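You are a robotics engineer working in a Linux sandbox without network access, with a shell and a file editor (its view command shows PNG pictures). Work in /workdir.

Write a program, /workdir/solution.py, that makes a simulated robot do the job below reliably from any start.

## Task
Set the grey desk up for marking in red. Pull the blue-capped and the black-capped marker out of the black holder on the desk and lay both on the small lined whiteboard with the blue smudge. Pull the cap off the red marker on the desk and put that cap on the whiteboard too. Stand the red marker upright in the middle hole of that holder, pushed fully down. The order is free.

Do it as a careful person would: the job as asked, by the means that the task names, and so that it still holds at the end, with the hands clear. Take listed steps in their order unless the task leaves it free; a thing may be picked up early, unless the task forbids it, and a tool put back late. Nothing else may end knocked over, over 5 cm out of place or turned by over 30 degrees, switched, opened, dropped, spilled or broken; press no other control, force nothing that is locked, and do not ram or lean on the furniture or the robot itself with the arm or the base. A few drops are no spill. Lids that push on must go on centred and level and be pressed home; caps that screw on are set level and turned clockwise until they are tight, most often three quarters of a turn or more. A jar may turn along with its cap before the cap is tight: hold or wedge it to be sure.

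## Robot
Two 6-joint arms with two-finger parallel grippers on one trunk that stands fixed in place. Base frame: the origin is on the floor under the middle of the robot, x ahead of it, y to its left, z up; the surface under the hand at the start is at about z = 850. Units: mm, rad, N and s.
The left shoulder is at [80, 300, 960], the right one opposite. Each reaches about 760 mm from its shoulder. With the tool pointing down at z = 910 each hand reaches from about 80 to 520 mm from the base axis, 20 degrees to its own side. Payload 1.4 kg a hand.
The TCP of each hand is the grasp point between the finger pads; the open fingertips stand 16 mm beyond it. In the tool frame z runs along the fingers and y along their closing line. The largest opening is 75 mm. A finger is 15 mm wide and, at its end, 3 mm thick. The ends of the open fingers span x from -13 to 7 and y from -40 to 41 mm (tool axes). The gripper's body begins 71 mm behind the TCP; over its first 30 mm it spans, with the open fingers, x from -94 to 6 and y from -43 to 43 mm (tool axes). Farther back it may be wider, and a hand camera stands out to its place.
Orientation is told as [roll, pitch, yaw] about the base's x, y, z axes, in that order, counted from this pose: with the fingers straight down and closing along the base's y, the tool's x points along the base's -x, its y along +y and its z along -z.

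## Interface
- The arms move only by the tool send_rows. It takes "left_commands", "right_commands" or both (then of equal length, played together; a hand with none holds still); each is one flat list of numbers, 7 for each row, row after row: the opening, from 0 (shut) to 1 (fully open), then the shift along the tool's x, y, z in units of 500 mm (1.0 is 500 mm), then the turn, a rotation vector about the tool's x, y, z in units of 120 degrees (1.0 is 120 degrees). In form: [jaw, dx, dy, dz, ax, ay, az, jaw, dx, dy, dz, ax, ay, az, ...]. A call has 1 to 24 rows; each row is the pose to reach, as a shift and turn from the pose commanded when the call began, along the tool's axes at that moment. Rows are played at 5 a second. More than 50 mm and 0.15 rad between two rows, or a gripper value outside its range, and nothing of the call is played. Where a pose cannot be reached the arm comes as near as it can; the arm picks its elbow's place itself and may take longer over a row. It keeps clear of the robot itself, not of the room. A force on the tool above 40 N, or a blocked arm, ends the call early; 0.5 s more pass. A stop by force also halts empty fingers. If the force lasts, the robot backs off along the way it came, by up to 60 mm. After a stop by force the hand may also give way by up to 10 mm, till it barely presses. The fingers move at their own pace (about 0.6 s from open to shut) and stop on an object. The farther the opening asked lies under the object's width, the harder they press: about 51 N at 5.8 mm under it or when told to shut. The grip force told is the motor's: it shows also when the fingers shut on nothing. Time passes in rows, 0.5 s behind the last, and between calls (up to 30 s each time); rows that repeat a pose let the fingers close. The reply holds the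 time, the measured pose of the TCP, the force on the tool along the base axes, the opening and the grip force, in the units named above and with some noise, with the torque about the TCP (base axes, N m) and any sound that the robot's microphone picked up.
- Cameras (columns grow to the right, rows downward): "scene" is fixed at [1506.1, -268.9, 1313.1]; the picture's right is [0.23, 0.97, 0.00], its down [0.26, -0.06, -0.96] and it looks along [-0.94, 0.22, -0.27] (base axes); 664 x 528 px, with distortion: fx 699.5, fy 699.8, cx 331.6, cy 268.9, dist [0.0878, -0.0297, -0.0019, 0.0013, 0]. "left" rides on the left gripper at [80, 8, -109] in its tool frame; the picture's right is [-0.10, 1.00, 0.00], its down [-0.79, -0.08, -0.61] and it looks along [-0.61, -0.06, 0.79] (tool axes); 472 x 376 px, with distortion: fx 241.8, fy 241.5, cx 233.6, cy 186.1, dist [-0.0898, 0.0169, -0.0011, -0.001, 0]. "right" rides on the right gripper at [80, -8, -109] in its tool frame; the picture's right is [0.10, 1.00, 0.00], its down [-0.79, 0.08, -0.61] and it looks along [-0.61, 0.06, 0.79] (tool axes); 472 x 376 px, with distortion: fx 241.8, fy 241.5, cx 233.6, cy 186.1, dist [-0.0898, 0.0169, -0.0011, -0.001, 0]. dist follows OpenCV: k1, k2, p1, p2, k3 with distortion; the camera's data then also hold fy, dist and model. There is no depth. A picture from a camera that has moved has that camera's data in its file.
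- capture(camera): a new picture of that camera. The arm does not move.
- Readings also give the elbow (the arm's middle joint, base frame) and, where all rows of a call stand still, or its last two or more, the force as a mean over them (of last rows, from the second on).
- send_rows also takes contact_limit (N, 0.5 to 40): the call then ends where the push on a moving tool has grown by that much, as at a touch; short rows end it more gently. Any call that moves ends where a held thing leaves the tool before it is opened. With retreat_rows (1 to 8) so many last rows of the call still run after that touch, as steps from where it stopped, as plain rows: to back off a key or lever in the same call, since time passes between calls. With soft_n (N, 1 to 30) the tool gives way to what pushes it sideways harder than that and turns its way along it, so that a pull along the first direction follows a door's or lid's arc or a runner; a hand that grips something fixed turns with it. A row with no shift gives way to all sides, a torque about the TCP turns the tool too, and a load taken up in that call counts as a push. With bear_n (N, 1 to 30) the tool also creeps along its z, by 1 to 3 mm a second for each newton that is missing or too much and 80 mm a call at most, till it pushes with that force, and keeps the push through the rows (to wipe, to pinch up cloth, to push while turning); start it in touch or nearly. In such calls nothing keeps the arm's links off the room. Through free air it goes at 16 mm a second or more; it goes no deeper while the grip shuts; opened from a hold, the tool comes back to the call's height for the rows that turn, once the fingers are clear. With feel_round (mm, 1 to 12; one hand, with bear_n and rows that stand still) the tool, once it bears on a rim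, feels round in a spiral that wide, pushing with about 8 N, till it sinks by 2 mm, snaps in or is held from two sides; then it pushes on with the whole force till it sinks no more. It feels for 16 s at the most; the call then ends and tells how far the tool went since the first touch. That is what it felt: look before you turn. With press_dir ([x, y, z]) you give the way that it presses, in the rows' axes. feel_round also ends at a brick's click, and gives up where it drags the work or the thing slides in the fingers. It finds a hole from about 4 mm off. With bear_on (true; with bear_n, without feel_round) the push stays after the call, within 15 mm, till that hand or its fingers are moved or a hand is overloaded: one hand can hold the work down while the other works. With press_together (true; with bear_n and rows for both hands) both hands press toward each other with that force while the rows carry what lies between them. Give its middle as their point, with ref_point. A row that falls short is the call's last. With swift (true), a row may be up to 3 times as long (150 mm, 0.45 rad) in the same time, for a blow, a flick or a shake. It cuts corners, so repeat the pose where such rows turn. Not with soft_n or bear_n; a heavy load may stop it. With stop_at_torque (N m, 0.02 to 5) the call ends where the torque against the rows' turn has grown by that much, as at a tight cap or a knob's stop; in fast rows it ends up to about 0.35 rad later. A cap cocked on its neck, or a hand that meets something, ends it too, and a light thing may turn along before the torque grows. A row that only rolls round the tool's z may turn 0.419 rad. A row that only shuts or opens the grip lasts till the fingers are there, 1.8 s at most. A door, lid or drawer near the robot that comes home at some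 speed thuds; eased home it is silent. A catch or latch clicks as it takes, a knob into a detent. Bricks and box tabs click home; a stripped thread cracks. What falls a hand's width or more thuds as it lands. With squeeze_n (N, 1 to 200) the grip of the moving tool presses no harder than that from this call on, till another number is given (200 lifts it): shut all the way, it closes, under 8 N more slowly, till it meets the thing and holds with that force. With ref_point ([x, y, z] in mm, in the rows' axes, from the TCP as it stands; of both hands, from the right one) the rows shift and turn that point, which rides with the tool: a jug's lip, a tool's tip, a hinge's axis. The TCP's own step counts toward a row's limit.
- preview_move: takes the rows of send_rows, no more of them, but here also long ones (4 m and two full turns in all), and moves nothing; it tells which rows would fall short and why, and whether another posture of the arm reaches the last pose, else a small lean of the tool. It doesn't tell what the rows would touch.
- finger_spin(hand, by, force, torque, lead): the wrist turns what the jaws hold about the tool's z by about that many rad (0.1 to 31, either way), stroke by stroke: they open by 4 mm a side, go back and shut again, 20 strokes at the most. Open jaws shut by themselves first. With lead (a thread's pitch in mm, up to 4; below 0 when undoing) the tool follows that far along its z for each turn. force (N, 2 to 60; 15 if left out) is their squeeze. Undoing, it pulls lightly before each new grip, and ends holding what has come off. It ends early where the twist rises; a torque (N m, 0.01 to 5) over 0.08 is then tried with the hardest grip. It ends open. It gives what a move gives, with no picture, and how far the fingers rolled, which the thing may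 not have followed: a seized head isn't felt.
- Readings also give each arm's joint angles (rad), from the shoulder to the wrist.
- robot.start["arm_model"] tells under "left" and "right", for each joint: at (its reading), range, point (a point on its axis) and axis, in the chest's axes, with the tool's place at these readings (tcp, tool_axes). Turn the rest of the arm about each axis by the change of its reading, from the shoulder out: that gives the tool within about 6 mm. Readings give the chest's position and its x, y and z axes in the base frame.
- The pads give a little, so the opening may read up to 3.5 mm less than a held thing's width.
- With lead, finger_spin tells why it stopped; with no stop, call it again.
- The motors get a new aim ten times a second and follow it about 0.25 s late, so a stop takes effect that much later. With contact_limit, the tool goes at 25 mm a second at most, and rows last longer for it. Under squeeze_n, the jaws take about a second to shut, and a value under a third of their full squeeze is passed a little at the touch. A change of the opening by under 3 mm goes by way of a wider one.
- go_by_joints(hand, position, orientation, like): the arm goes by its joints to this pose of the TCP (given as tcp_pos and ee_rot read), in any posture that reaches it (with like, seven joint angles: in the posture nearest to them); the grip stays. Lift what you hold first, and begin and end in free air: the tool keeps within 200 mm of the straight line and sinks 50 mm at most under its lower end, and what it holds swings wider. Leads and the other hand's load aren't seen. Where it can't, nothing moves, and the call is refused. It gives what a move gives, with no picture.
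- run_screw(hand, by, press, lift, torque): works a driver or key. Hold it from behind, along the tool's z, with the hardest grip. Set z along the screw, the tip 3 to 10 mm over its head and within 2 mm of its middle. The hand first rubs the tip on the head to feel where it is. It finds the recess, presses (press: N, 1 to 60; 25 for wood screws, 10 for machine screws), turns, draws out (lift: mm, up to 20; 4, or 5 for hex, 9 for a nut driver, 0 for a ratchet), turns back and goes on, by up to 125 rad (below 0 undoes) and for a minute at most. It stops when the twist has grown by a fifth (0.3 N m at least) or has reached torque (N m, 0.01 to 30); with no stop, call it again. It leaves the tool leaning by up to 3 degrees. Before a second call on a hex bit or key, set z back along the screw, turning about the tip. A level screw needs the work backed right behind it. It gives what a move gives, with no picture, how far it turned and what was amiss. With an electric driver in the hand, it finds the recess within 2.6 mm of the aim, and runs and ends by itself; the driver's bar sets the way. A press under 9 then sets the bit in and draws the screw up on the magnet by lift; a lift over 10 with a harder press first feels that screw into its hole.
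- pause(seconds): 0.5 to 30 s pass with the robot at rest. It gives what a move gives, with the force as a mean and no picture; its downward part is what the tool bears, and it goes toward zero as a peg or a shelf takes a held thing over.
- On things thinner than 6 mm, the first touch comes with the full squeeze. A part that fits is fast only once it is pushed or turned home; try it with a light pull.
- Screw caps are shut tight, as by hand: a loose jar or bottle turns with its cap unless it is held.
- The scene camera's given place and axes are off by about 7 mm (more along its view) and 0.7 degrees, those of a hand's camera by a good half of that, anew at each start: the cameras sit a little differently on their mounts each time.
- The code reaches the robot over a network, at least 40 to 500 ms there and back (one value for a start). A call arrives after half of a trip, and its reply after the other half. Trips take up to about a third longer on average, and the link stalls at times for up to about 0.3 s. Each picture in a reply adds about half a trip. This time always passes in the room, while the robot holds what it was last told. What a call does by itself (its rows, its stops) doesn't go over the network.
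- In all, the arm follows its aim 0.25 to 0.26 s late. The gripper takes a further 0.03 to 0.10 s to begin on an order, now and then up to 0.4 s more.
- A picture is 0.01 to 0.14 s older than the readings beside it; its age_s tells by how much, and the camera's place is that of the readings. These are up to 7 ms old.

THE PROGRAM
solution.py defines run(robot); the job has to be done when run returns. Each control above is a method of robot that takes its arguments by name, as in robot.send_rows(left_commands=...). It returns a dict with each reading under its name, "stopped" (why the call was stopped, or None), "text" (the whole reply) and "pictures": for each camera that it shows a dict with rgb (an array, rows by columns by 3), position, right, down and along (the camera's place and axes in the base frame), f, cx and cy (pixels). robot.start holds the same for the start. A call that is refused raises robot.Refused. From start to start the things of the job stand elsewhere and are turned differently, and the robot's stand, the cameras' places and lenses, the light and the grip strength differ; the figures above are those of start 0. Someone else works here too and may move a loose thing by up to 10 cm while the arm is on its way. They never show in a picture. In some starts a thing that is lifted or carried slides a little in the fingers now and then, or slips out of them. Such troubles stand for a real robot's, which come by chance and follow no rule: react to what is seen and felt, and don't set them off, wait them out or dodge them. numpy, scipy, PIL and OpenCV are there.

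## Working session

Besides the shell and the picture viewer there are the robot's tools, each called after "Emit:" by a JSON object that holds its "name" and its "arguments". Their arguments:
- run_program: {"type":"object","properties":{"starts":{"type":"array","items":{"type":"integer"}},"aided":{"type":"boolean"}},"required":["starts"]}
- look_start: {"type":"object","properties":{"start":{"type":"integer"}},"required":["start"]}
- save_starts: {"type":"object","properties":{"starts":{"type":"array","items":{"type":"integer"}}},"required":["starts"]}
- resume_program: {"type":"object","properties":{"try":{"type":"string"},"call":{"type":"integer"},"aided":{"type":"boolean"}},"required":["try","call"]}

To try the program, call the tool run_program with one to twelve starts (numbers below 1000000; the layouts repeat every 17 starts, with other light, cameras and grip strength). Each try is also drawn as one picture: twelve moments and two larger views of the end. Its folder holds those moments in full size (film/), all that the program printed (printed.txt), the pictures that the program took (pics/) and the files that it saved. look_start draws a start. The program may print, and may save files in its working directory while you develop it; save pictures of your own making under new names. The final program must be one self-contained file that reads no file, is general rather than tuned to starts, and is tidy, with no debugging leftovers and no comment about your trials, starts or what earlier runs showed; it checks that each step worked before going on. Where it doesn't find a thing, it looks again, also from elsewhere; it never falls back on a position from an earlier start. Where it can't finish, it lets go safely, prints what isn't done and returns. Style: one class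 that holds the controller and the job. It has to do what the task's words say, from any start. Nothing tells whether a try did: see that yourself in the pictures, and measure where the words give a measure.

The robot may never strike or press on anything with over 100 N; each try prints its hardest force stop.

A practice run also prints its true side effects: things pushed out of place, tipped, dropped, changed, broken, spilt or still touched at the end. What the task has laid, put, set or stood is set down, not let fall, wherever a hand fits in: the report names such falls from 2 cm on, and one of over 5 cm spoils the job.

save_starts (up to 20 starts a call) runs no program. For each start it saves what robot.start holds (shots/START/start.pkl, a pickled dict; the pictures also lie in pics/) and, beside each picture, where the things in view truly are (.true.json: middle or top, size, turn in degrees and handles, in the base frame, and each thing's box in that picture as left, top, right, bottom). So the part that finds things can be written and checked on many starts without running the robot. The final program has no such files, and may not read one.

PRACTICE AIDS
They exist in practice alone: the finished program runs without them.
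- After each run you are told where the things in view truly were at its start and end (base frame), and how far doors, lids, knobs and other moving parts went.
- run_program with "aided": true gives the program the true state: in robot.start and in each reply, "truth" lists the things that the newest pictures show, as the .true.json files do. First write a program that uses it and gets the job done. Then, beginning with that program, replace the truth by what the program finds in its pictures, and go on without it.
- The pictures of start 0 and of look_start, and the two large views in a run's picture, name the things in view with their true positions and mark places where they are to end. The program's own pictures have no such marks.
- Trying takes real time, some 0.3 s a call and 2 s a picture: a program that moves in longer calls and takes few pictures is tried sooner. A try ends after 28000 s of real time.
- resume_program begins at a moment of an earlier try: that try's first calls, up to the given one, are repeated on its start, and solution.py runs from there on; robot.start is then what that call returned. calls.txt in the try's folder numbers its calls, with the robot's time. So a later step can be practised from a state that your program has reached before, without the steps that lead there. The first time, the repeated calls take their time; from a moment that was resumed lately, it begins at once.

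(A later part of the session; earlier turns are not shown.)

```bash
cd /workdir; for s in 136 138; do echo "#### $s"; cat runs/018_start$s/printed.txt | head -30; grep -v '^steer' runs/018_start$s/debug.txt | cut -c1-170 | head -150; done
```

```text
#### 136
   FAULT [34] blue pull steer 0 1.0
   !! [34] heard: thud
Could not lay blue on the whiteboard: blue slipped out of the fingers.
   !! [125] heard: pop
   FAULT [130] cap lay travel 0 0.5
   !! [130] heard: thud, thud
Could not lay cap on the whiteboard: cap slipped out of the fingers.
Could not lay cap on the whiteboard: no free hand reaches cap.
Could not lay cap on the whiteboard: no free hand reaches cap.
Could not lay cap on the whiteboard: no free hand reaches cap.
Could not lay cap on the whiteboard: no free hand reaches cap.
Could not lay cap on the whiteboard: no free hand reaches cap.
Could not lay cap on the whiteboard: no free hand reaches cap.
Could not lay cap on the whiteboard: no free hand reaches cap.
Could not lay cap on the whiteboard: no free hand reaches cap.
Could not lay cap on the whiteboard: no free hand reaches cap.
Could not lay cap on the whiteboard: no free hand reaches cap.
Could not lay cap on the whiteboard: no free hand reaches cap.
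Not done: lay cap on the whiteboard; check the desk.
calls 245 pictures 104 real s 746 cpu 80
        T blue marker [600.0, -43.0, 948.0] yaw -90.0 tilt 0
        T lap whiteboard [463.0, 185.0, 852.0] yaw -92.0 tilt 0
        T black marker [600.0, -120.0, 948.0] yaw -50.0 tilt 0
        T red marker [519.0, -134.0, 856.0] yaw 0.0 tilt 89
        T desk marker holder [600.0, -70.0, 881.0] yaw -90.0 tilt 0
[0] mount left [  80.98    5.09 -107.53] 0.93
[0] mount right [  80.42  -10.   -105.97] 0.91
[0] ===== get to know the desk
[1] holder 0.62 [599.68 -89.32 917.05] -1.65
[2] holder 0.62 [599.85 -89.31 917.13] -1.65
[2] standing blue 1.00 38.50 [0.]
[3] holder 0.62 [599.71 -89.31 917.06] -1.65
[4] holder 0.62 [599.87 -89.31 917.14] -1.63
[4] standing black 0.87 -38.50 [ 0.  38.5]
[5] travel left [440. 300. 980.] err [-0.7 -0.3 -2. ] route 29 13.90 260.24
[6] holder 0.64 [600.9  -89.29 917.58] 0.18
[7] travel right [ 510.73 -113.69 1034.49] err [1.07 0.69 3.11] route 29 12.22 55.16
[8] holder 0.52 [609.47 -82.23 921.85] 1.06
[8] wrist right [ 1.93 -3.53  2.85 -2.18  8.44  0.03] [-0.02  0.08  0.42 -0.27  0.21  0.01]
[9] holder 0.64 [600.51 -89.3  917.4 ] 0.18
[10] travel right [ 481.74 -128.24 1007.79] err [-1.41 -1.47 -4.99] route 0 138.35 58.47
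[11] holder 0.63 [601.26 -79.38 914.36] 0.24
[11] wrist right [ 1.99 -3.54  2.45 -0.56  9.3   0.35] [-0.33 -0.1   0.38 -0.5   0.16  0.06  0.33  0.19  0.52  0.06  0.49  0.01]
[12] travel right [ 440. -300.  980.] err [-1.77 -0.36  1.1 ] route 0 97.49 87.64
[13] holder 0.65 [600.96 -89.29 917.6 ] 0.18
[14] holder 0.64 [601.01 -89.29 917.62] 0.20
[15] travel left [ 498.09  -21.54 1007.05] err [-1.29 -0.76  2.25] route 3 94.88 72.67
[16] holder 0.68 [600.89 -97.98 941.77] 1.98
[16] wrist left [ 5.23  0.91 -2.87  3.44  5.36  0.12] [0.03 0.05 0.51 0.12 0.35 0.02]
[17] holder 0.64 [600.66 -89.29 917.48] 0.16
[18] travel left [ 479.02  -69.71 1007.05] err [ 0.11  0.86 -0.87] route 0 121.25 71.97
[19] holder 0.70 [603.98 -81.8  917.36] 0.33
[19] wrist left [ 5.44  0.69 -3.18  3.02  6.61 -0.18] [ 0.06 -0.23  0.23  0.31  0.55 -0.03 -0.03  0.3   1.01 -0.1   0.41 -0.  ]
[20] holder 0.64 [600.75 -89.29 917.51] 0.17
[20] ===== lay blue on the whiteboard
[21] whiteboard 0.95 [458.5  184.15 858.06] 88.64
[22] holder 0.64 [603.92 -82.67 917.62] 0.18
[23] holder 0.64 [603.85 -82.67 917.59] 0.17
[23] standing blue 1.00 38.50 [  0.  -38.5]
[25] travel left [ 516.93   12.4  1031.68] err [ 0.91  1.19 -2.57] route 0 111.91 57.88
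[26] close_in blue 1.00 0.79 [604.55 -40.81 955.07] [ 0.01 -0.01  1.  ] skew [0.32 0.23 0.03]
[27] steer left [561.69 -13.01 972.56] err [-0.17  0.31  1.44] 0.00
[28] close_in blue 1.00 0.71 [603.12 -42.04 953.15] [ 0.03 -0.01  1.  ] skew [ 0.19 -0.81  0.7 ]
[29] steer left [596.02 -37.4  956.17] err [ 0.61 -1.07  1.89] 0.00
[30] close_in blue 1.00 0.59 [601.61 -45.32 953.29] [ 0.01 -0.03  1.  ] skew [-1.01  0.02  4.01]
[31] steer left [594.45 -40.74 956.26] err [-1.16  0.03  0.39] 0.00
        T blue marker [600.0, -45.0, 995.0] yaw -91.0 tilt 1
[33] steer left [ 593.48  -40.59 1011.16] err [ 0.42 -1.03 -5.66] 0.00
   FAULT [34] blue pull steer 0 1.0
   !! [34] heard: thud
        T blue marker [493.0, -10.0, 856.0] yaw -103.0 tilt 89
Could not lay blue on the whiteboard: blue slipped out of the fingers.
[34] ===== lay blue on the whiteboard
[35] whiteboard 0.94 [458.03 184.27 857.86] 88.63
[36] holder 0.77 [602.5  -82.76 916.92] 0.32
[37] holder 0.78 [602.47 -82.75 916.91] 0.28
[37] standing blue 0 None [  0.   38.5 -38.5]
[38] travel left [440. 300. 980.] err [-0.2  -1.04  3.54] route 0 97.49 90.28
[39] travel right [ 455.67  -61.81 1020.2 ] err [ 1.39  0.76 -1.52] route 6 97.07 94.69
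[40] lying blue 1.00 0.79 [488.17  -6.23 857.2 ] [-0.97  0.25  0.01]
[40] whiteboard 0.87 [460.06 187.03 854.88] 88.83
[41] travel right [ 440. -300.  980.] err [-0.98 -0.95 -0.57] route 6 97.49 92.43
[44] travel right [485.74 -28.72 907.42] err [-1.02  1.34  0.2 ] route 54 30.38 33.66
[45] close_in blue 1.00 0.63 [486.03  -5.12 857.1 ] [-0.97  0.25  0.02] skew [0.06 0.27 0.  ]
[46] steer right [487.09 -14.62 877.15] err [-1.67 -0.62 -2.51] 0.02
[47] close_in blue 1.00 0.54 [486.18  -5.02 856.69] [-0.97  0.25  0.01] skew [0.11 0.31 0.07]
[48] steer right [487.58 -12.52 872.19] err [-0.79 -0.57  2.92] 0.00
        T black marker [603.0, -119.0, 948.0] yaw -50.0 tilt 0
        T desk marker holder [602.0, -69.0, 881.0] yaw -90.0 tilt 0
[49] steer right [487.58 -12.52 872.19] err [0.07 0.22 0.65] 0.01
[51] steer right [486.76 -12.69 866.95] err [0.1 0.1 3.8] 0.02
[52] steer right [486.76 -12.69 862.95] err [0.11 0.1  7.64] 0.00
        T black marker [605.0, -118.0, 948.0] yaw -51.0 tilt 0
        T desk marker holder [605.0, -68.0, 881.0] yaw -91.0 tilt 0
        T blue marker [491.0, -20.0, 884.0] yaw -98.0 tilt 90
[54] steer right [484.23 -25.76 901.59] err [ 1.82  2.   -2.85] 0.03
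[55] whiteboard 0.95 [458.57 184.12 858.09] 88.66
[56] grip blue 0.98 0.71 0.72 [ 2.28  0.09 14.44] [ 1.   -0.01  0.01] was [ 3.  0. 10.] [1. 0. 0.] slid [ 2.27  0.1  14.49] [ 1.   -0.01  0.01]
        T blue marker [451.0, 121.0, 895.0] yaw -125.0 tilt 90
[57] travel right [440.17 118.37 909.63] err [ 2.77 -0.2   2.67] route 42 25.37 18.37
[58] whiteboard 0.86 [458.63 184.09 858.09] 88.66
[59] grip blue 0.98 0.66 0.61 [ 2.23  0.13 14.92] [ 1.   -0.01  0.  ] was [ 2.28  0.   14.44] [ 1.   -0.    0.01] slid [ 4.36 -0.04 11.65] [ 1.   -0.01 -0.02]
        T blue marker [449.0, 118.0, 870.0] yaw -136.0 tilt 90
[60] steer right [439.98 118.26 889.06] err [-1.75 -0.16 -1.81] 0.01
        T blue marker [448.0, 117.0, 865.0] yaw -135.0 tilt 90
[61] steer right [438.23 118.1  883.25] err [-0.2  -0.3  -0.88] 0.02
        T blue marker [448.0, 118.0, 862.0] yaw -126.0 tilt 90
[62] steer right [438.23 118.1  879.25] err [ 0.1   0.39 -0.49] 0.03
        T blue marker [450.0, 121.0, 861.0] yaw -123.0 tilt 90
[63] steer right [438.23 118.1  875.25] err [1.1  3.36 2.94] 0.01
        T blue marker [450.0, 123.0, 861.0] yaw -120.0 tilt 90
[64] steer right [438.23 118.1  871.25] err [2.2  4.85 6.52] 0.00
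[66] steer right [433.71 112.97 910.84] err [-1.37 -0.09 -0.29] 0.02
[66] ===== lay black on the whiteboard
[67] whiteboard 0.85 [458.29 184.14 858.  ] 88.63
[68] holder 0.80 [606.56 -80.53 916.55] -0.33
[69] holder 0.81 [606.8  -80.51 916.65] -0.36
[69] standing black 0.87 -38.50 [ 0.  38.5]
[70] travel right [ 440. -300.  980.] err [1.23 0.42 0.07] route 6 34.61 78.64
[72] travel left [ 525.03  -54.72 1031.68] err [ 2.24  2.51 -1.82] route 0 98.27 78.88
[73] close_in black 1.00 0.79 [ 607.89 -118.24  955.41] [ 0.01 -0.01  1.  ] skew [0.21 0.33 0.02]
[74] steer left [567.85 -86.55 972.98] err [-0.24  0.11  2.  ] 0.00
[75] close_in black 1.00 0.60 [ 605.76 -119.96  955.44] [0.01 0.   1.  ] skew [ 0.65 -0.05  1.05]
[76] steer left [ 599.08 -114.64  958.29] err [-0.11  0.07 -0.89] 0.00
[77] close_in black 0.97 0.65 [ 607.03 -121.04  955.44] [0.   0.01 1.  ] skew [ 0.57 -0.18  1.05]
[78] steer left [ 600.32 -115.7   958.17] err [-1.43  0.36 -5.11] 0.00
[79] steer left [ 600.32 -115.7   958.17] err [1.45 0.97 0.38] 0.00
        T black marker [605.0, -120.0, 999.0] yaw -51.0 tilt 0
[81] steer left [ 602.07 -115.51 1014.78] err [ 0.88 -0.58 -2.99] 0.00
        T black marker [563.0, -90.0, 1019.0] yaw -51.0 tilt 0
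[82] steer left [ 561.05  -84.51 1028.28] err [-0.94 -1.95  1.8 ] 0.00
[83] whiteboard 0.94 [458.4  184.13 858.06] 88.65
[84] grip black 0.91 0.49 0.39 [-1.43  0.17  9.6 ] [-0.95 -0.01 -0.31] was [0. 0. 9.] [-0.95 -0.   -0.31] slid [3.35 0.04 4.25] [-0.97  0.   -0.26]
        T black marker [470.0, 218.0, 898.0] yaw -144.0 tilt 89
[85] travel left [473.25 211.73 905.95] err [ 0.41 -1.57  2.25] route 55 33.28 33.13
[86] whiteboard 0.63 [449.04 184.43 858.73] 89.31
[87] grip black 0.95 0.78 0.78 [-1.22  0.02 10.31] [-0.95 -0.   -0.33] was [-1.43  0.    9.6 ] [-0.95 -0.   -0.31] slid [-1.22  0.02 10.33] [-0.95 -0.   -0.33]
        T black marker [459.0, 223.0, 870.0] yaw -165.0 tilt 91
[88] steer left [463.8  211.69 885.54] err [-1.18  1.18 -4.33] 0.01
        T black marker [459.0, 223.0, 867.0] yaw -164.0 tilt 90
[89] steer left [462.61 212.88 877.21] err [-0.51 -0.27  0.2 ] 0.02
        T black marker [461.0, 223.0, 867.0] yaw -162.0 tilt 90
[90] steer left [462.61 212.88 873.21] err [1.45 0.11 3.68] 0.00
        T black marker [461.0, 223.0, 864.0] yaw -164.0 tilt 90
[91] steer left [462.61 212.88 869.21] err [1.39 0.02 4.99] 0.00
        T black marker [462.0, 224.0, 861.0] yaw -157.0 tilt 89
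[93] steer left [464.89 201.1  908.05] err [2.34 0.51 4.24] 0.00
[93] ===== pull the cap off red
[94] holder 0.96 [606.86 -80.56 916.68] -0.28
[95] holder 0.96 [606.94 -80.53 916.7 ] -0.30
[95] standing red 0 None [-38.5   0.   38.5]
[96] travel left [440. 300. 980.] err [-2.98  0.27 -1.79] route 0 38.45 129.70
[98] travel right [ 439.6  -117.48 1020.2 ] err [-2.25 -1.3   1.68] route 0 96.16 142.40
[99] lying red 0.98 0.78 [ 521.13 -130.09  857.05] [-0.04  1.    0.02]
[101] travel right [ 505.83 -114.29  908.39] err [-0.09  0.17  1.81] route 0 33.15 49.43
[102] close_in red 1.00 0.69 [ 518.11 -125.37  858.07] [-0.03  1.    0.02] skew [ 0.08 -0.01 -0.  ]
[103] steer right [ 511.99 -117.26  878.66] err [-0.71  0.66 -3.47] 0.02
[104] close_in red 1.00 0.59 [ 518.5  -127.81  858.79] [-0.02  1.   -0.02] skew [2.3  0.57 0.51]
[105] steer right [ 513.89 -120.43  874.5 ] err [-0.39 -1.75  0.41] 0.00
[107] steer right [ 513.67 -122.16  871.36] err [2.07 0.35 1.21] 0.02
[108] steer right [ 513.67 -122.16  867.36] err [1.28 1.99 4.98] 0.00
        T red marker [512.0, -127.0, 884.0] yaw 0.0 tilt 90
[110] steer right [ 505.54 -112.86  904.43] err [-0.06 -0.6  -3.12] 0.00
[111] grip red 0.97 0.72 0.72 [ 1.63 -0.33 14.47] [-0.97  0.   -0.24] was [ 2.9   0.   10.78] [-0.97 -0.   -0.26] slid [ 1.62 -0.34 14.53] [-0.97  0.   -0.24]
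        T red marker [451.0, 0.0, 1076.0] yaw -58.0 tilt 0
[113] travel right [ 445.03  -12.71 1085.09] err [ 0.78 -0.87  4.68] route 51 28.76 58.40
[114] grip red 0.98 0.70 0.70 [ 1.48 -0.21 14.82] [-0.97  0.   -0.24] was [ 1.63 -0.   14.47] [-0.97  0.   -0.24] slid [ 1.48 -0.22 14.83] [-0.97  0.   -0.24]
[115] travel left [ 405.63   95.21 1111.63] err [-0.19 -0.92  3.39] route 0 95.44 70.34
[116] close_in red 0.92 0.81 [ 458.71   -3.13 1081.35] [-0.01  0.02  1.  ] skew [-0.13 -0.01  0.11]
[117] steer left [ 436.65   44.06 1137.55] err [ 1.15 -1.18 -4.46] 0.00
#### 138
   FAULT [63] black lay travel 0 0.15
   !! [63] heard: thud
Could not lay black on the whiteboard: black slipped out of the fingers.
   FAULT [157] red uncap travel 0 0.6
   !! [157] heard: thud
Could not pull the cap off red: red slipped out of the fingers.
Could not pull the cap off red: the red marker does not sit well in the right hand.
Could not pull the cap off red: the red marker does not sit well in the right hand.
Could not pull the cap off red: the red marker does not sit well in the right hand.
Could not pull the cap off red: red is not where it was seen.
Could not pull the cap off red: the red marker does not sit well in the right hand.
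   !! [694] heard: pop
The desk is set up.
calls 743 pictures 219 real s 2251 cpu 123
        T blue marker [550.0, -43.0, 948.0] yaw -90.0 tilt 0
        T lap whiteboard [442.0, 252.0, 852.0] yaw 2.0 tilt 0
        T black marker [550.0, -120.0, 948.0] yaw -50.0 tilt 0
        T red marker [469.0, -134.0, 856.0] yaw 0.0 tilt 89
        T desk marker holder [550.0, -70.0, 881.0] yaw -90.0 tilt 0
[0] mount left [  76.7     8.69 -112.19] 0.91
[0] mount right [  76.8    -7.68 -115.06] 0.91
[0] ===== get to know the desk
[1] holder 0.46 [539.45 -84.8  907.98] -4.00
[2] holder 0.44 [539.45 -84.74 907.98] -3.94
[2] standing blue 1.00 38.50 [0.]
[3] holder 0.44 [539.67 -84.82 908.08] -3.94
[3] holder 0.58 [543.41 -85.84 909.93] 0.17
[4] holder 0.44 [539.64 -84.86 908.08] -3.99
[4] standing black 0.91 -38.50 [ 0.  38.5]
[5] travel left [440. 300. 980.] err [-0.2  0.2  0.4] route 29 16.77 247.00
[6] holder 0.44 [539.46 -84.77 907.99] -3.95
[6] holder 0.44 [539.46 -84.76 907.99] -3.94
[7] travel right [ 456.67 -115.87 1024.8 ] err [-0.27 -0.73 -0.7 ] route 29 12.31 44.66
[8] holder 0.59 [555.84 -86.1  912.34] -0.00
[8] wrist right [-0.52 -2.79  1.42  6.21  5.74 -0.  ] [ 0.06  0.06  0.45 -0.24  0.34 -0.  ]
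[9] holder 0.44 [539.62 -84.83 908.07] -3.93
[9] holder 0.46 [539.7  -84.84 908.09] -3.92
[10] travel right [ 430.38 -129.38  998.73] err [-0.1   1.05  0.67] route 0 129.30 55.70
[11] holder 0.65 [550.56 -79.07 913.8 ] 0.31
[11] wrist right [-0.51 -2.75  1.21  6.8   6.26  0.2 ] [-0.05 -0.07  0.44 -0.41  0.27 -0.05  0.12  0.13  0.44 -0.02  0.47  0.09]
[12] travel right [ 440. -300.  980.] err [-0.62 -0.96  1.02] route 0 97.49 86.10
[13] holder 0.44 [539.71 -84.83 908.1 ] -3.92
[13] holder 0.44 [539.68 -84.82 908.09] -3.91
[15] travel left [ 424.35    6.89 1080.77] err [-0.65  1.01 -1.57] route 6 97.29 111.05
[16] holder 0.62 [550.37 -68.58 902.14] -0.14
[16] wrist left [-2.5  -1.13  1.27 -1.62 -1.66 -0.03] [-0.02 -0.02  0.42  0.34  0.36 -0.01]
[17] holder 0.44 [539.51 -84.79 908.01] -3.93
[17] holder 0.45 [539.55 -84.79 908.02] -3.92
[18] travel left [ 447.35  -11.66 1000.72] err [ 1.51 -1.33  0.12] route 0 131.29 70.68
[19] holder 0.63 [551.06 -81.48 914.38] 0.53
[19] wrist left [-2.47 -1.08  0.93 -0.15 -1.81 -0.16] [-0.32  0.01  0.4   0.59  0.2  -0.17  0.32 -0.03  0.57  0.03  0.54  0.14]
[20] holder 0.45 [539.5  -84.87 908.02] -3.97
[20] ===== lay blue on the whiteboard
[21] whiteboard 0.90 [449.59 250.49 850.22] 1.84
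[22] holder 0.45 [549.85 -81.28 907.93] -3.97
[22] holder 0.46 [549.85 -81.25 907.92] -3.93
[23] holder 0.44 [550.   -81.29 907.98] -3.90
[23] standing blue 1.00 38.50 [  0.  -38.5]
[25] travel left [ 464.72   16.16 1031.68] err [-0.81  0.51  0.4 ] route 0 111.91 63.69
[26] close_in blue 1.00 0.75 [549.13 -41.48 955.19] [ 0.01 -0.01  1.  ] skew [0.21 0.36 0.  ]
[27] steer left [507.17 -12.38 972.76] err [-0.73 -0.11 -0.93] 0.00
[28] close_in blue 1.00 0.74 [547.33 -42.84 954.17] [ 0.02 -0.    1.  ] skew [ 0.25 -0.32  0.79]
[29] steer left [540.35 -37.96 957.1 ] err [0.76 0.05 1.82] 0.00
[30] close_in blue 0.99 0.61 [546.03 -45.26 954.29] [ 0.   -0.01  1.  ] skew [-0.69  0.42  3.37]
[31] steer left [539.   -40.42 957.17] err [-0.69 -1.75  0.48] 0.00
        T blue marker [549.0, -43.0, 998.0] yaw -91.0 tilt 1
[33] steer left [ 538.03  -41.18 1010.64] err [-0.41  0.93 -4.67] 0.00
        T blue marker [504.0, -16.0, 1016.0] yaw -92.0 tilt 1
[34] steer left [ 493.09  -13.25 1023.65] err [0.39 0.77 0.82] 0.00
[35] whiteboard 0.90 [449.51 250.53 850.19] 1.85
[36] grip blue 0.96 0.40 0.65 [-2.56  0.08  9.99] [-0.94 -0.   -0.35] was [0. 0. 9.] [-0.95 -0.   -0.31] slid [-2.56  0.08  9.99] [-0.94 -0.   -0.35]
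        T blue marker [434.0, 245.0, 897.0] yaw -41.0 tilt 91
[37] travel left [434.17 251.72 906.66] err [1.84 0.57 0.85] route 55 33.87 34.65
[38] whiteboard 0.73 [448.95 250.83 849.96] 1.88
[39] grip blue 0.91 0.63 0.63 [-2.5  -0.03 10.82] [-0.93  0.   -0.37] was [-2.56  0.    9.99] [-0.94 -0.   -0.35] slid [-2.45 -0.05 10.83] [-0.93  0.   -0.37]
        T blue marker [417.0, 245.0, 873.0] yaw -41.0 tilt 92
[40] steer left [418.83 252.13 886.37] err [-0.08  0.16 -3.02] 0.02
        T blue marker [415.0, 245.0, 869.0] yaw -41.0 tilt 93
[41] steer left [418.75 252.29 879.34] err [-1.83  0.14 -0.58] 0.02
        T blue marker [416.0, 246.0, 867.0] yaw -41.0 tilt 93
[42] steer left [418.75 252.29 875.34] err [-0.83 -1.41  1.37] 0.02
        T blue marker [417.0, 245.0, 864.0] yaw -41.0 tilt 92
[43] steer left [418.75 252.29 871.34] err [-0.12  0.24  3.01] 0.00
[44] steer left [418.75 252.29 867.34] err [ 0.28 -0.67  6.15] 0.00
        T blue marker [417.0, 244.0, 861.0] yaw -40.0 tilt 89
[46] steer left [423.89 262.69 905.9 ] err [-0.78 -1.29  2.33] 0.02
[46] ===== lay black on the whiteboard
[47] whiteboard 0.81 [450.05 249.92 850.93] 1.84
[48] holder 0.57 [551.35 -81.85 908.75] -3.57
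[49] holder 0.60 [551.07 -81.74 908.59] -3.70
[49] standing black 0.91 -38.50 [ 0.  38.5]
[51] travel left [ 469.95  -53.16 1031.68] err [ 0.21  1.23 -0.93] route 51 31.96 71.18
[52] close_in black 1.00 0.76 [ 546.76 -120.75  955.88] [ 0.01 -0.01  1.  ] skew [ 0.2   0.42 -0.02]
[53] steer left [507.93 -87.66 973.59] err [-0.25  0.38  0.54] 0.00
[54] close_in black 1.00 0.77 [ 545.24 -122.05  955.1 ] [ 0.02 -0.    1.  ] skew [ 0.14 -0.09  0.73]
[55] steer left [ 538.77 -116.52  958.02] err [-0.32  0.13  2.02] 0.00
[56] close_in black 0.96 0.65 [ 545.16 -122.93  955.24] [ 0.01 -0.01  1.  ] skew [0.01 0.12 1.4 ]
[57] steer left [ 538.67 -117.4   958.13] err [ 0.98 -0.31  0.81] 0.00
        T black marker [550.0, -122.0, 997.0] yaw -50.0 tilt 0
[59] steer left [ 539.92 -118.4  1014.36] err [ 0.47 -1.38 -6.06] 0.00
        T black marker [509.0, -91.0, 1018.0] yaw -50.0 tilt 0
[60] steer left [ 499.83  -87.3  1026.34] err [-0.1  -0.16  2.09] 0.00
[61] whiteboard 0.87 [449.67 250.16 850.76] 1.83
[62] grip black 0.92 0.60 0.60 [-1.08  0.14  9.36] [-0.95 -0.   -0.32] was [0. 0. 9.] [-0.95 -0.   -0.31] slid [-1.07  0.14  9.36] [-0.95 -0.   -0.32]
   FAULT [63] black lay travel 0 0.15
   !! [63] heard: thud
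        T black marker [517.0, -165.0, 856.0] yaw -167.0 tilt 89
Could not lay black on the whiteboard: black slipped out of the fingers.
[64] steer left [491.17 266.92 934.51] err [-0.36 -0.84  1.03] 0.03
[64] ===== lay black on the whiteboard
[65] whiteboard 0.88 [450.07 249.95 850.93] 1.82
[66] holder 0.75 [551.23 -81.81 908.76] -4.00
[67] holder 0.75 [551.33 -81.82 908.8 ] -3.99
[67] standing black 0 None [-38.5   0.   38.5]
[69] travel left [ 412.31  255.14 1025.89] err [ 1.41  0.36 -0.45] route 0 55.98 229.41
[70] lying black 0.79 0.46 [672.79  63.71 856.03] [-0.99 -0.1   0.04]
[70] holder 0.90 [551.13 -81.4  905.41] -0.04
[70] standing black 0 None [-38.5   0.   38.5]
[71] travel left [440. 300. 980.] err [-0.55  0.21  1.54] route 0 97.49 260.02
[72] travel left [ 350.3   315.81 1025.89] err [ 1.16 -2.01 -2.77] route 0 99.61 279.44
[73] lying black 0.70 0.16 [581.49 137.78 856.69] [-0.75  0.66  0.03]
[73] holder 0.70 [554.63 -79.28 903.07] 0.01
[73] standing black 0.00 0.00 [38.5]
[74] travel left [ 496.35  316.38 1012.98] err [2.19 1.36 3.62] route 0 141.43 292.65
[75] lying black 0.86 0.28 [630.98 529.84 865.07] [ 0.01 -1.   -0.03]
[75] holder 0.00 [551.23 -81.81 912.  ] -4.00
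[76] travel left [ 354.35  138.81 1025.89] err [-2.79  3.4  -2.16] route 0 145.08 211.25
[77] lying black 0.78 0.27 [625.77  24.11 857.06] [-0.11  0.99 -0.01]
[77] holder 0.74 [550.46 -80.14 909.68] 0.37
[77] standing black 0.00 -38.50 [ 0.  38.5]
[78] travel left [ 498.85  136.42 1012.98] err [ 2.09 -2.23  0.58] route 0 141.43 136.65
[79] lying black 0.78 0.28 [614.92  23.7  856.75] [ 0.05  1.   -0.  ]
[79] holder 0.85 [552.68 -80.41 910.44] 0.38
[79] standing black 0 None [-38.5   0.   38.5]
[80] travel left [440. 300. 980.] err [-2.08  0.53 -1.32] route 3 97.49 134.86
[81] travel right [ 356.27 -140.71 1023.19] err [ 0.71 -0.06 -2.22] route 0 97.24 122.89
[82] lying black 0.93 0.68 [ 520.86 -169.38  855.56] [ 0.2  -0.98  0.  ]
[83] travel right [ 440. -300.  980.] err [0.62 1.45 2.44] route 0 97.49 121.72
[86] travel right [ 519.21 -180.48  909.91] err [ 0.12 -1.61 -0.38] route 0 37.67 35.54
[87] close_in black 0.98 0.86 [ 516.97 -167.56  854.3 ] [ 0.24 -0.97  0.02] skew [-0.65 -0.15  0.01]
[88] steer right [ 516.81 -173.21  876.17] err [ 0.78  1.38 -0.71] 0.02
[89] close_in black 0.95 0.74 [ 517.62 -168.15  854.14] [ 0.24 -0.97  0.03] skew [-0.12  0.43  0.15]
[90] steer right [ 517.69 -173.11  871.1 ] err [-0.36 -0.6  -0.4 ] 0.00
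[92] steer right [ 517.83 -174.1   866.29] err [-0.01  0.3  -0.1 ] 0.02
[93] steer right [ 517.83 -174.1   862.29] err [0.09 0.3  3.6 ] 0.02
[94] steer right [ 517.83 -174.1   858.29] err [-0.12  0.48  7.65] 0.00
        T black marker [514.0, -166.0, 857.0] yaw -168.0 tilt 89
        T black marker [511.0, -167.0, 889.0] yaw -168.0 tilt 89
[96] steer right [ 513.69 -178.4   899.93] err [-1.46  1.1  -1.57] 0.00
[97] whiteboard 0.88 [449.66 250.15 850.76] 1.83
[98] grip black 0.95 0.81 0.82 [ 3.35  0.05 11.47] [-0.99 -0.01 -0.14] was [ 2.97  0.   10.42] [-0.99 -0.   -0.14] slid [ 3.35  0.05 11.48] [-0.99 -0.01 -0.14]
        T black marker [393.0, -144.0, 896.0] yaw -44.0 tilt 90
        T black marker [400.0, -144.0, 892.0] yaw -41.0 tilt 90
[100] travel right [ 402.05 -135.23  902.26] err [2.09 1.24 1.42] route 42 26.73 17.79
[101] whiteboard 0.88 [449.65 250.15 850.76] 1.82
[102] grip black 0.94 0.72 0.75 [ 3.34  0.07 11.39] [-0.99 -0.   -0.14] was [ 3.35  0.   11.47] [-0.99 -0.   -0.14] slid [ 3.38 -0.26 10.84] [-0.99 -0.01 -0.14]
        T black marker [397.0, -146.0, 870.0] yaw -37.0 tilt 91
[103] steer right [ 402.07 -135.27  881.2 ] err [-0.66 -1.34 -0.53] 0.01
        T black marker [398.0, -146.0, 865.0] yaw -37.0 tilt 91
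[104] steer right [ 401.41 -136.62  876.67] err [-0.   0.3 -0.2] 0.02
        T black marker [397.0, -146.0, 862.0] yaw -37.0 tilt 91
[105] steer right [ 401.41 -136.62  872.67] err [-0.09 -0.4   0.3 ] 0.02
        T black marker [398.0, -146.0, 858.0] yaw -37.0 tilt 91
[106] steer right [ 401.41 -136.62  868.67] err [ 0.29  0.59 -0.2 ] 0.02
```

```bash
cd /workdir; s=138; grep -v '^\[[0-9]*\] steer' runs/018_start$s/debug.txt | grep -v -E '\] (holder|whiteboard|standing)' | cut -c1-150 | awk '/FAULT \[157\]/{f=1} f' | head -90
```

```text
   FAULT [157] red uncap travel 0 0.6
   !! [157] heard: thud
        T red marker [484.0, 22.0, 856.0] yaw -12.0 tilt 89
Could not pull the cap off red: red slipped out of the fingers.
[157] ===== pull the cap off red
[161] travel right [ 378.57  -53.88 1023.19] err [ 0.85 -0.88  5.78] route 51 151.18 138.03
[162] lying red 0.99 0.75 [493.05  33.42 850.82] [0.14 0.99 0.03]
[164] travel right [ 440. -300.  980.] err [-0.97  0.54  0.74] route 6 97.49 107.89
[167] travel left [490.56  42.77 905.47] err [-0.11  0.04  0.25] route 3 33.06 41.42
[168] close_in red 0.99 0.73 [482.94  25.92 854.61] [0.17 0.98 0.04] skew [ 0.25 -0.   -0.01]
[170] close_in red 1.00 0.67 [482.64  25.99 855.19] [0.17 0.98 0.04] skew [ 0.21 -0.3   0.1 ]
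        T red marker [479.0, 23.0, 856.0] yaw -13.0 tilt 89
        T red marker [476.0, 27.0, 888.0] yaw -14.0 tilt 89
[177] grip red 0.98 0.70 0.71 [ 3.52 -0.32 10.93] [-0.99 -0.   -0.12] was [ 2.97  0.   10.42] [-0.99 -0.   -0.14] slid [ 3.53 -0.34 10.91] [-0.99 -0. 
[178] grip red 0.98 0.69 0.69 [ 3.51 -0.34 11.  ] [-0.99 -0.   -0.12] was [ 3.52 -0.   10.93] [-0.99 -0.   -0.12] slid [ 3.51 -0.33 10.99] [-0.99 -0. 
        T red marker [419.0, -22.0, 889.0] yaw 144.0 tilt 90
[179] travel left [420.61 -14.25 901.5 ] err [ 0.37  1.39 -1.72] route 2 28.09 50.42
[180] grip red 0.98 0.69 0.70 [ 3.42 -0.31 11.08] [-0.99 -0.   -0.12] was [ 3.51 -0.   11.  ] [-0.99 -0.   -0.12] slid [ 3.42 -0.31 11.09] [-0.99 -0. 
        T red marker [419.0, -24.0, 875.0] yaw 144.0 tilt 90
        T red marker [419.0, -24.0, 868.0] yaw 143.0 tilt 90
        T red marker [418.0, -24.0, 866.0] yaw 144.0 tilt 90
        T red marker [418.0, -24.0, 860.0] yaw 146.0 tilt 90
        T red marker [420.0, -26.0, 858.0] yaw 137.0 tilt 90
        T red marker [431.0, -35.0, 856.0] yaw -40.0 tilt 89
        T red marker [426.0, -32.0, 856.0] yaw -40.0 tilt 89
[192] travel left [440. 300. 980.] err [ 0.48 -0.47  0.12] route 0 27.04 75.52
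[194] travel right [ 353.07  -63.58 1029.69] err [ 0.55  0.93 -2.8 ] route 0 97.06 109.75
[195] lying red 0.97 0.63 [437.54 -22.36 847.97] [0.64 0.77 0.03]
[197] travel right [ 440. -300.  980.] err [ 0.38 -1.16  2.22] route 0 97.49 111.67
[200] travel left [440.46 -12.84 902.57] err [-0.81  0.46  1.25] route 6 30.19 48.77
[201] close_in red 0.99 0.66 [429.4  -28.46 850.92] [0.64 0.77 0.05] skew [ 0.64 -0.54 -0.  ]
[203] close_in red 0.99 0.57 [427.49 -28.08 855.79] [0.65 0.76 0.04] skew [-0.94 -0.55  0.39]
        T red marker [425.0, -30.0, 856.0] yaw -40.0 tilt 89
        T red marker [423.0, -25.0, 889.0] yaw -40.0 tilt 89
[211] grip red 0.97 0.72 0.73 [ 2.02 -0.27 11.25] [-0.99 -0.   -0.12] was [ 2.97  0.   10.42] [-0.99 -0.   -0.14] slid [ 2.02 -0.28 11.26] [-0.99 -0. 
[212] grip red 0.97 0.72 0.72 [ 2.02 -0.3  11.29] [-0.99 -0.   -0.12] was [ 2.02 -0.   11.25] [-0.99 -0.   -0.12] slid [ 2.02 -0.3  11.31] [-0.99 -0. 
        T red marker [419.0, -43.0, 870.0] yaw -40.0 tilt 90
        T red marker [418.0, -43.0, 867.0] yaw -40.0 tilt 90
        T red marker [418.0, -43.0, 865.0] yaw -40.0 tilt 90
        T red marker [419.0, -43.0, 862.0] yaw -40.0 tilt 90
        T red marker [419.0, -43.0, 858.0] yaw -40.0 tilt 90
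        T red marker [425.0, -49.0, 856.0] yaw -38.0 tilt 89
[223] travel left [440. 300. 980.] err [0.   0.74 0.99] route 0 31.43 70.77
[225] travel right [ 351.6   -81.24 1029.69] err [ 0.4   1.61 -2.06] route 0 99.46 117.78
[226] lying red 1.00 0.75 [428.5  -45.21 856.14] [0.64 0.76 0.01]
[228] travel right [418.48 -33.57 909.04] err [-0.3  -0.73  2.57] route 0 33.53 75.53
[229] close_in red 1.00 0.74 [426.53 -43.36 857.63] [0.64 0.77 0.02] skew [ 0.28 -0.25  0.  ]
[231] close_in red 1.00 0.74 [428.4  -44.52 858.3 ] [0.64 0.77 0.03] skew [1.45 1.63 0.04]
        T red marker [418.0, -45.0, 889.0] yaw -39.0 tilt 90
[239] grip red 0.98 0.78 0.79 [ 6.   -0.54 12.31] [-1.   -0.01  0.02] was [ 3.  0. 10.] [-1. -0. -0.] slid [ 5.99 -0.55 12.37] [-1.   -0.01  0.02]
[240] grip red 0.98 0.76 0.76 [ 6.   -0.49 12.48] [-1.   -0.01  0.02] was [ 6.   -0.   12.31] [-1.   -0.    0.02] slid [ 6.   -0.5  12.49] [-1.   -0.0
        T red marker [399.0, -65.0, 868.0] yaw -44.0 tilt 91
        T red marker [398.0, -65.0, 863.0] yaw -44.0 tilt 91
        T red marker [399.0, -64.0, 861.0] yaw -41.0 tilt 90
        T red marker [400.0, -64.0, 856.0] yaw -40.0 tilt 90
[252] travel right [ 331.2  -100.57 1029.69] err [1.37 1.48 0.99] route 0 30.15 73.25
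[253] lying red 1.00 0.74 [404.17 -61.53 857.56] [0.64 0.77 0.01]
[255] travel right [402.86 -57.13 912.45] err [-2.45 -0.9   1.41] route 0 39.57 76.01
[256] close_in red 1.00 0.75 [400.66 -58.56 856.3 ] [0.64 0.77 0.02] skew [ 0.37 -0.29  0.  ]
[258] close_in red 1.00 0.72 [401.19 -57.37 856.69] [0.64 0.77 0.04] skew [-0.71  0.19 -0.01]
        T red marker [397.0, -62.0, 856.0] yaw -24.0 tilt 89
        T red marker [394.0, -63.0, 891.0] yaw -34.0 tilt 90
Could not pull the cap off red: the red marker does not sit well in the right hand.
        T red marker [393.0, -63.0, 914.0] yaw -35.0 tilt 90
[266] ===== pull the cap off red
[267] grip red 0.98 0.69 0.69 [ 4.25 -0.2   9.6 ] [-1.    0.    0.02] was [ 3.  0. 10.] [-1. -0. -0.] slid [ 4.25 -0.21  9.66] [-1.    0.    0.02]
[268] grip red 0.98 0.72 0.71 [ 4.22 -0.22  9.92] [-1.    0.    0.01] was [ 4.25 -0.    9.6 ] [-1.    0.    0.02] slid [ 4.23 -0.22  9.82] [-1.    0. 
        T red marker [400.0, -66.0, 892.0] yaw -41.0 tilt 90
[269] travel right [401.39 -55.85 901.35] err [ 2.02 -0.11  1.67] route 0 28.73 71.86
[270] grip red 0.98 0.71 0.71 [ 4.21 -0.29  9.88] [-1.   -0.    0.01] was [ 4.22 -0.    9.92] [-1.    0.    0.01] slid [ 4.22 -0.29  9.86] [-1.   -0. 
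        T red marker [399.0, -66.0, 871.0] yaw -41.0 tilt 90
        T red marker [398.0, -66.0, 867.0] yaw -42.0 tilt 90
        T red marker [398.0, -66.0, 863.0] yaw -42.0 tilt 90
        T red marker [397.0, -66.0, 857.0] yaw -44.0 tilt 90
        T red marker [399.0, -68.0, 856.0] yaw 137.0 tilt 89
[282] travel right [ 331.2  -100.57 1029.69] err [1.86 2.17 0.89] route 0 24.64 73.53
[283] lying red 1.00 0.74 [403.89 -65.04 856.86] [0.65 0.76 0.01]
[285] travel right [405.3  -63.38 911.9 ] err [-2.33 -1.66  1.99] route 0 40.05 70.66
[286] close_in red 1.00 0.76 [400.93 -64.26 856.11] [0.65 0.76 0.02] skew [ 0.19 -0.16  0.  ]
[288] close_in red 1.00 0.71 [400.17 -60.23 856.73] [0.65 0.76 0.07] skew [-3.48 -0.92 -0.1 ]
        T red marker [397.0, -66.0, 857.0] yaw 138.0 tilt 89
        T red marker [395.0, -67.0, 890.0] yaw 139.0 tilt 90
        T red marker [396.0, -67.0, 892.0] yaw 138.0 tilt 90
[296] grip red 0.98 0.68 0.68 [ 3.43 -0.18  9.52] [-1.   -0.    0.01] was [ 3.  0. 10.] [-1. -0. -0.] slid [ 3.42 -0.17  9.45] [-1.   -0.    0.01]
[297] grip red 0.98 0.68 0.67 [ 3.43 -0.18  9.41] [-1.   -0.    0.01] was [ 3.43 -0.    9.52] [-1.   -0.    0.01] slid [ 3.43 -0.17  9.4 ] [-1.   -0. 
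        T red marker [399.0, -65.0, 873.0] yaw 138.0 tilt 90
        T red marker [398.0, -65.0, 868.0] yaw 139.0 tilt 90
        T red marker [398.0, -65.0, 866.0] yaw 139.0 tilt 90
        T red marker [398.0, -66.0, 860.0] yaw 139.0 tilt 90
        T red marker [399.0, -65.0, 858.0] yaw 139.0 tilt 90
```

```bash
cd /workdir; ls runs/018_start136 | head -20; for s in 137 144; do echo "#### $s"; grep -v '^\[[0-9]*\] steer' runs/018_start$s/debug.txt | grep -v -E '\] (standing|wrist|mount)' | cut -c1-130 | awk '/FAULT/{f=1} f' | head -48; done
```

```text
calls.txt
debug.txt
film
film.png
log.pkl
pics
printed.txt
solution.py
#### 137
   FAULT [33] blue pull steer 0 0.8
        T blue marker [563.0, -65.0, 970.0] yaw -119.0 tilt 1
        T black marker [583.0, -142.0, 948.0] yaw -37.0 tilt 0
        T desk marker holder [571.0, -93.0, 881.0] yaw -77.0 tilt 0
[35] whiteboard 0.65 [469.2   86.03 858.72] 2.41
[36] grip blue 0.66 0.20 0.26 [-1.66 -0.02 14.14] [-0.93 -0.   -0.37] was [0. 0. 9.] [-0.95 -0.   -0.31] slid [32.32  0.68 14.86] 
        T blue marker [438.0, 24.0, 917.0] yaw -27.0 tilt 90
        T lap whiteboard [463.0, 108.0, 852.0] yaw 2.0 tilt 0
        T black marker [437.0, -120.0, 948.0] yaw -47.0 tilt 0
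        T red marker [421.0, -201.0, 856.0] yaw -164.0 tilt 89
        T desk marker holder [434.0, -70.0, 881.0] yaw -87.0 tilt 0
[38] travel left [454.57  88.41 904.98] err [  7.68 -11.18  23.01] route 51 32.31 36.40
[39] whiteboard 0.65 [462.89 108.56 858.72] 2.87
[40] grip blue 0.71 0.18 0.10 [-1.99  0.11 10.33] [-0.92 -0.   -0.4 ] was [0. 0. 9.] [-0.95 -0.   -0.31] slid [27.86 -0.42 12.3 ] 
        T blue marker [422.0, 71.0, 880.0] yaw -32.0 tilt 89
[42] travel left [463.25 111.56 904.98] err [-12.47   8.55 -13.57] route 0 32.31 157.22
[43] whiteboard 0.59 [463.28 108.21 858.91] 2.97
[43] whiteboard 0.59 [463.2  108.26 858.87] 2.97
[44] grip blue 0.72 0.15 0.41 [37.73  0.53 10.69] [-0.95  0.01 -0.31] was [0. 0. 9.] [-0.95 -0.   -0.31] slid [37.73  0.53 10.69] 
        T blue marker [439.0, 90.0, 862.0] yaw -31.0 tilt 90
        T blue marker [435.0, 91.0, 861.0] yaw -32.0 tilt 89
[49] ===== lay black on the whiteboard
[50] whiteboard 0.65 [461.23 109.23 858.56] 3.04
[51] holder 0.00 [ 602.7  -131.48  912.  ] 1.17
[51] holder 0.48 [431.39 -80.6  911.17] 4.60
[52] holder 0.41 [431.56 -80.65 911.22] 4.57
[54] travel left [ 365.07  -41.97 1031.68] err [-0.17  0.62  2.93] route 2 29.86 33.49
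[55] close_in black 1.00 0.75 [ 438.74 -119.82  954.22] [ 0.01 -0.01  1.  ] skew [0.2  0.3  0.03]
[57] close_in black 1.00 0.70 [ 440.33 -117.55  953.09] [ 0.   -0.02  1.  ] skew [-0.61  0.32 -0.94]
[59] close_in black 0.92 0.71 [ 439.31 -117.35  952.65] [ 0.   -0.02  1.  ] skew [-0.99  0.4  -0.31]
        T black marker [439.0, -118.0, 948.0] yaw -47.0 tilt 0
        T black marker [438.0, -118.0, 997.0] yaw -47.0 tilt 1
        T black marker [403.0, -80.0, 1019.0] yaw -47.0 tilt 0
[64] whiteboard 0.67 [460.48 109.69 858.25] 2.97
[65] grip black 0.92 0.58 0.57 [-3.72  0.18 11.3 ] [-0.95 -0.01 -0.32] was [0. 0. 9.] [-0.95 -0.   -0.31] slid [-3.72  0.21 11.37]
        T black marker [499.0, 99.0, 912.0] yaw -25.0 tilt 88
        T black marker [499.0, 106.0, 899.0] yaw -29.0 tilt 90
[67] travel left [502.82 113.71 907.99] err [-1.52 -0.56  1.8 ] route 61 34.92 36.82
[68] whiteboard 0.58 [461.56 108.98 858.68] 3.09
[68] whiteboard 0.58 [461.43 109.07 858.62] 3.08
[69] grip black 0.91 0.75 0.75 [-3.66  0.01 11.87] [-0.94 -0.   -0.34] was [-3.72  0.   11.3 ] [-0.95 -0.   -0.32] slid [-3.66  0.
        T black marker [501.0, 106.0, 875.0] yaw -34.0 tilt 91
        T black marker [501.0, 107.0, 870.0] yaw -34.0 tilt 91
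        T black marker [501.0, 107.0, 868.0] yaw -33.0 tilt 91
        T black marker [502.0, 107.0, 863.0] yaw -34.0 tilt 91
        T black marker [503.0, 105.0, 863.0] yaw -35.0 tilt 91
        T black marker [503.0, 105.0, 861.0] yaw -28.0 tilt 89
[77] ===== pull the cap off red
#### 144
   FAULT [61] black pull steer 0 0.45
        T black marker [598.0, -170.0, 952.0] yaw -48.0 tilt 1
        T black marker [557.0, -140.0, 968.0] yaw -49.0 tilt 1
        T desk marker holder [575.0, -96.0, 881.0] yaw -109.0 tilt 0
[63] whiteboard 0.98 [475.71 177.41 850.67] -76.93
[64] grip black 0.80 0.09 0.84 [46.18  0.44 12.59] [-0.98 -0.   -0.18] was [3.91 0.   9.83] [-0.98 -0.   -0.21] slid [46.18  0.44 
        T blue marker [457.0, 252.0, 861.0] yaw -9.0 tilt 89
        T lap whiteboard [469.0, 263.0, 852.0] yaw 103.0 tilt 0
        T black marker [511.0, 184.0, 922.0] yaw 13.0 tilt 92
        T red marker [494.0, -185.0, 856.0] yaw 7.0 tilt 89
        T desk marker holder [540.0, 205.0, 886.0] yaw 135.0 tilt 0
[66] travel left [498.6  122.89 900.45] err [ 4.4   9.32 26.3 ] route 138 28.05 17.42
[67] whiteboard 0.00 [475.71 177.41 855.  ] -76.93
[67] whiteboard 0.42 [463.63 324.7  853.01] -77.23
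        T black marker [342.0, 303.0, 989.0] yaw -28.0 tilt 61
[69] travel left [ 384.25  313.55 1033.05] err [  0.84  -5.59 -13.98] route 0 54.00 121.71
[70] whiteboard 0.56 [468.94 265.24 851.46] -77.78
        T black marker [425.0, 297.0, 933.0] yaw -17.0 tilt 22
[71] travel left [440. 300. 980.] err [ 0.25 -1.11  3.23] route 29 15.50 364.93
        T black marker [310.0, 312.0, 1000.0] yaw -22.0 tilt 59
[72] travel left [ 350.85  317.3  1033.05] err [ 1.62  0.32 -1.54] route 25 18.43 369.77
[73] whiteboard 0.58 [468.22 265.29 850.17] -77.88
[74] grip black 0.85 0.86 0.86 [45.95  0.27 12.72] [-0.98  0.   -0.18] was [46.18  0.   12.59] [-0.98 -0.   -0.18] slid [45.8   0.
        T black marker [511.0, 256.0, 894.0] yaw 4.0 tilt 88
        T desk marker holder [576.0, 203.0, 886.0] yaw 122.0 tilt 0
[75] travel left [515.13 307.56 900.78] err [-4.74  0.35 -0.3 ] route 0 28.74 250.39
[76] whiteboard 0.14 [476.49 243.04 885.82] -78.10
[76] whiteboard 0.24 [ 434.06 -220.73  876.38] -89.19
        T black marker [347.0, 265.0, 1000.0] yaw -31.0 tilt 59
[77] travel left [ 388.06  265.69 1033.05] err [ 1.49 -2.13 -0.71] route 0 28.51 252.12
[78] whiteboard 0.65 [469.73 264.13 852.12] -78.13
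[79] grip black 0.84 0.85 0.85 [45.85  0.19 12.84] [-0.98  0.   -0.18] was [45.95  0.   12.72] [-0.98  0.   -0.18] slid [45.75  0.
        T black marker [509.0, 245.0, 894.0] yaw -157.0 tilt 87
[80] travel left [496.18 194.4  900.81] err [ 4.34 -2.04  3.39] route 0 28.78 160.43
[81] whiteboard 0.03 [460.64 296.32 859.27] -66.02
[81] whiteboard 0.24 [ 434.12 -220.72  876.36] -89.20
        T black marker [344.0, 269.0, 999.0] yaw -32.0 tilt 60
[82] travel left [ 389.58  264.72 1033.05] err [-2.48  1.93 -2.97] route 0 32.17 159.51
[83] whiteboard 0.63 [469.41 265.48 851.98] -77.78
[84] grip black 0.84 0.88 0.88 [45.78  0.26 12.98] [-0.98  0.   -0.18] was [45.85  0.   12.84] [-0.98  0.   -0.18] slid [45.64  0.
        T black marker [505.0, 248.0, 891.0] yaw -161.0 tilt 87
[85] travel left [495.93 196.02 900.9 ] err [ 1.18 -1.25  0.26] route 0 28.87 161.92
        T black marker [503.0, 250.0, 871.0] yaw -170.0 tilt 88
        T black marker [504.0, 249.0, 866.0] yaw -170.0 tilt 88
        T black marker [504.0, 250.0, 864.0] yaw -170.0 tilt 88
        T black marker [505.0, 249.0, 861.0] yaw 173.0 tilt 89
[91] ===== pull the cap off red
[92] holder 0.00 [ 600.37 -132.3   912.  ] -0.81
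```

```bash
cd /workdir; grep -n -B12 -A30 'left the tool' runs/017_start10019/debug.txt | cut -c1-160 | head -80; cat runs/017_start10019/printed.txt
```

```text
63-[53] close_in black 1.00 0.70 [ 549.72 -119.94  956.04] [ 0.01 -0.01  1.  ] skew [ 0.1   0.43 -0.02]
64-[54] steer left [511.07 -86.6  973.67] err [ 0.07 -1.18  3.22] 0.00
65-[55] close_in black 1.00 0.74 [ 548.21 -122.09  953.99] [ 0.02 -0.    1.  ] skew [-0.3  -0.59  0.96]
66-[56] steer left [ 541.78 -116.53  956.95] err [-0.2   0.71 -3.88] 0.00
67-[57] close_in black 0.86 0.72 [ 547.9  -121.91  954.35] [ 0.02 -0.01  1.  ] skew [-0.07 -0.48  1.1 ]
68-[58] steer left [ 541.46 -116.35  957.3 ] err [ 0.13  0.43 -2.35] 0.00
69-[59] steer left [ 541.46 -116.35  957.3 ] err [ 1.44 -0.57  1.15] 0.01
70-[61] steer left [ 542.5  -117.23 1013.25] err [-0.9  1.2 -1.7] 0.00
71-[62] steer left [ 501.57  -82.85 1029.5 ] err [-1.07 -1.39  1.04] 0.00
72-[63] whiteboard 0.67 [463.78 187.75 848.46] 88.15
73-[64] grip black 0.80 0.55 0.57 [-2.22 -0.04  9.28] [-0.95  0.   -0.32] was [0. 0. 9.] [-0.95 -0.   -0.31] slid [-2.12  0.43  9.4 ] [-0.94  0.   -0.34]
74-   !! [65] heard: thud
75:   !! [65] stopped in row 20 (left hand): the held thing left the tool; the commanded pose is now the measured one
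76-Could not lay black on the whiteboard: black slipped out of the fingers.
77-[65] ===== lay black on the whiteboard
78-[66] whiteboard 0.66 [463.97 187.56 848.58] 88.14
79-[67] holder 0.88 [551.54 -80.93 907.41] 0.98
80-[68] holder 0.87 [551.55 -80.96 907.42] 0.95
81-[68] standing black [0.56 0.57 0.57]
82-[70] travel left [ 379.09  172.06 1033.44] err [ 0.67 -1.72  3.36] route 0 46.10 126.73
83-[71] lying black 0.93 0.77 [520.16  50.69 856.24] [0.87 0.49 0.03]
84-[71] whiteboard 0.76 [466.02 192.48 853.95] 87.37
85-[73] travel left [512.45  67.94 907.98] err [ 0.87  1.56 -0.54] route 0 31.56 50.85
86-[74] close_in black 0.96 0.47 [518.34  51.32 858.32] [0.89 0.46 0.05] skew [ 0.29 -0.63 -0.01]
87-[75] steer left [516.59  58.88 879.1 ] err [-1.96  1.39 -2.28] 0.02
88-[76] close_in black 0.96 0.44 [518.01  48.94 859.3 ] [0.89 0.45 0.03] skew [ 2.77 -0.8   0.33]
89-[77] steer left [517.54  54.95 875.43] err [-1.03 -1.43  2.45] 0.01
90-[78] steer left [517.54  54.95 875.43] err [ 1.97 -0.12  0.57] 0.01
91-[79] steer left [517.54  54.95 875.43] err [-0.33 -0.83  0.65] 0.02
92-[81] steer left [517.21  54.32 871.88] err [0.01 0.5  1.9 ] 0.03
93-[82] steer left [517.21  54.32 867.88] err [-0.09  0.2   5.61] 0.00
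94-[84] steer left [511.03  63.01 906.43] err [ 1.56  1.3  -5.56] 0.00
95-[85] whiteboard 0.53 [464.15 187.47 848.68] 88.15
96-[85] whiteboard 0.29 [456.35 175.48 860.12] 88.43
97-[86] grip black 0.94 0.73 0.74 [ 1.93 -0.2  14.12] [-1.    0.    0.02] was [ 3.  0. 10.] [-1. -0. -0.] slid [ 1.92 -0.21 14.26] [-1.    0.    0.02]
98-[88] travel left [491.49 158.84 910.5 ] err [-1.63 -1.06 -2.58] route 0 27.61 55.43
99-[89] whiteboard 0.27 [443.78 188.21 848.37] 87.57
100-[89] whiteboard 0.43 [387.85 170.65 824.01] 177.29
101-[90] travel left [ 305.04  192.07 1033.44] err [-3.87  2.98  1.14] route 0 35.24 107.76
102-[91] whiteboard 0.83 [466.93 193.42 852.87] 87.26
103-[92] grip black 0.90 0.69 0.42 [ 1.99 -0.23 14.26] [-1.   -0.    0.04] was [ 1.93 -0.   14.12] [-1.    0.    0.02] slid [ 2.4  -0.59 15.62] [-0.98  0.02 -0.
104-[93] travel left [423.68 226.96 910.82] err [ 3.58 -1.5  -0.9 ] route 0 38.90 188.97
105-[94] whiteboard 0.63 [464.06 187.54 848.62] 88.14
   !! [65] heard: thud
   !! [65] stopped in row 20 (left hand): the held thing left the tool; the commanded pose is now the measured one
Could not lay black on the whiteboard: black slipped out of the fingers.
   !! [132] heard: pop
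The desk is set up.
calls 183 pictures 72 real s 614 cpu 54
```

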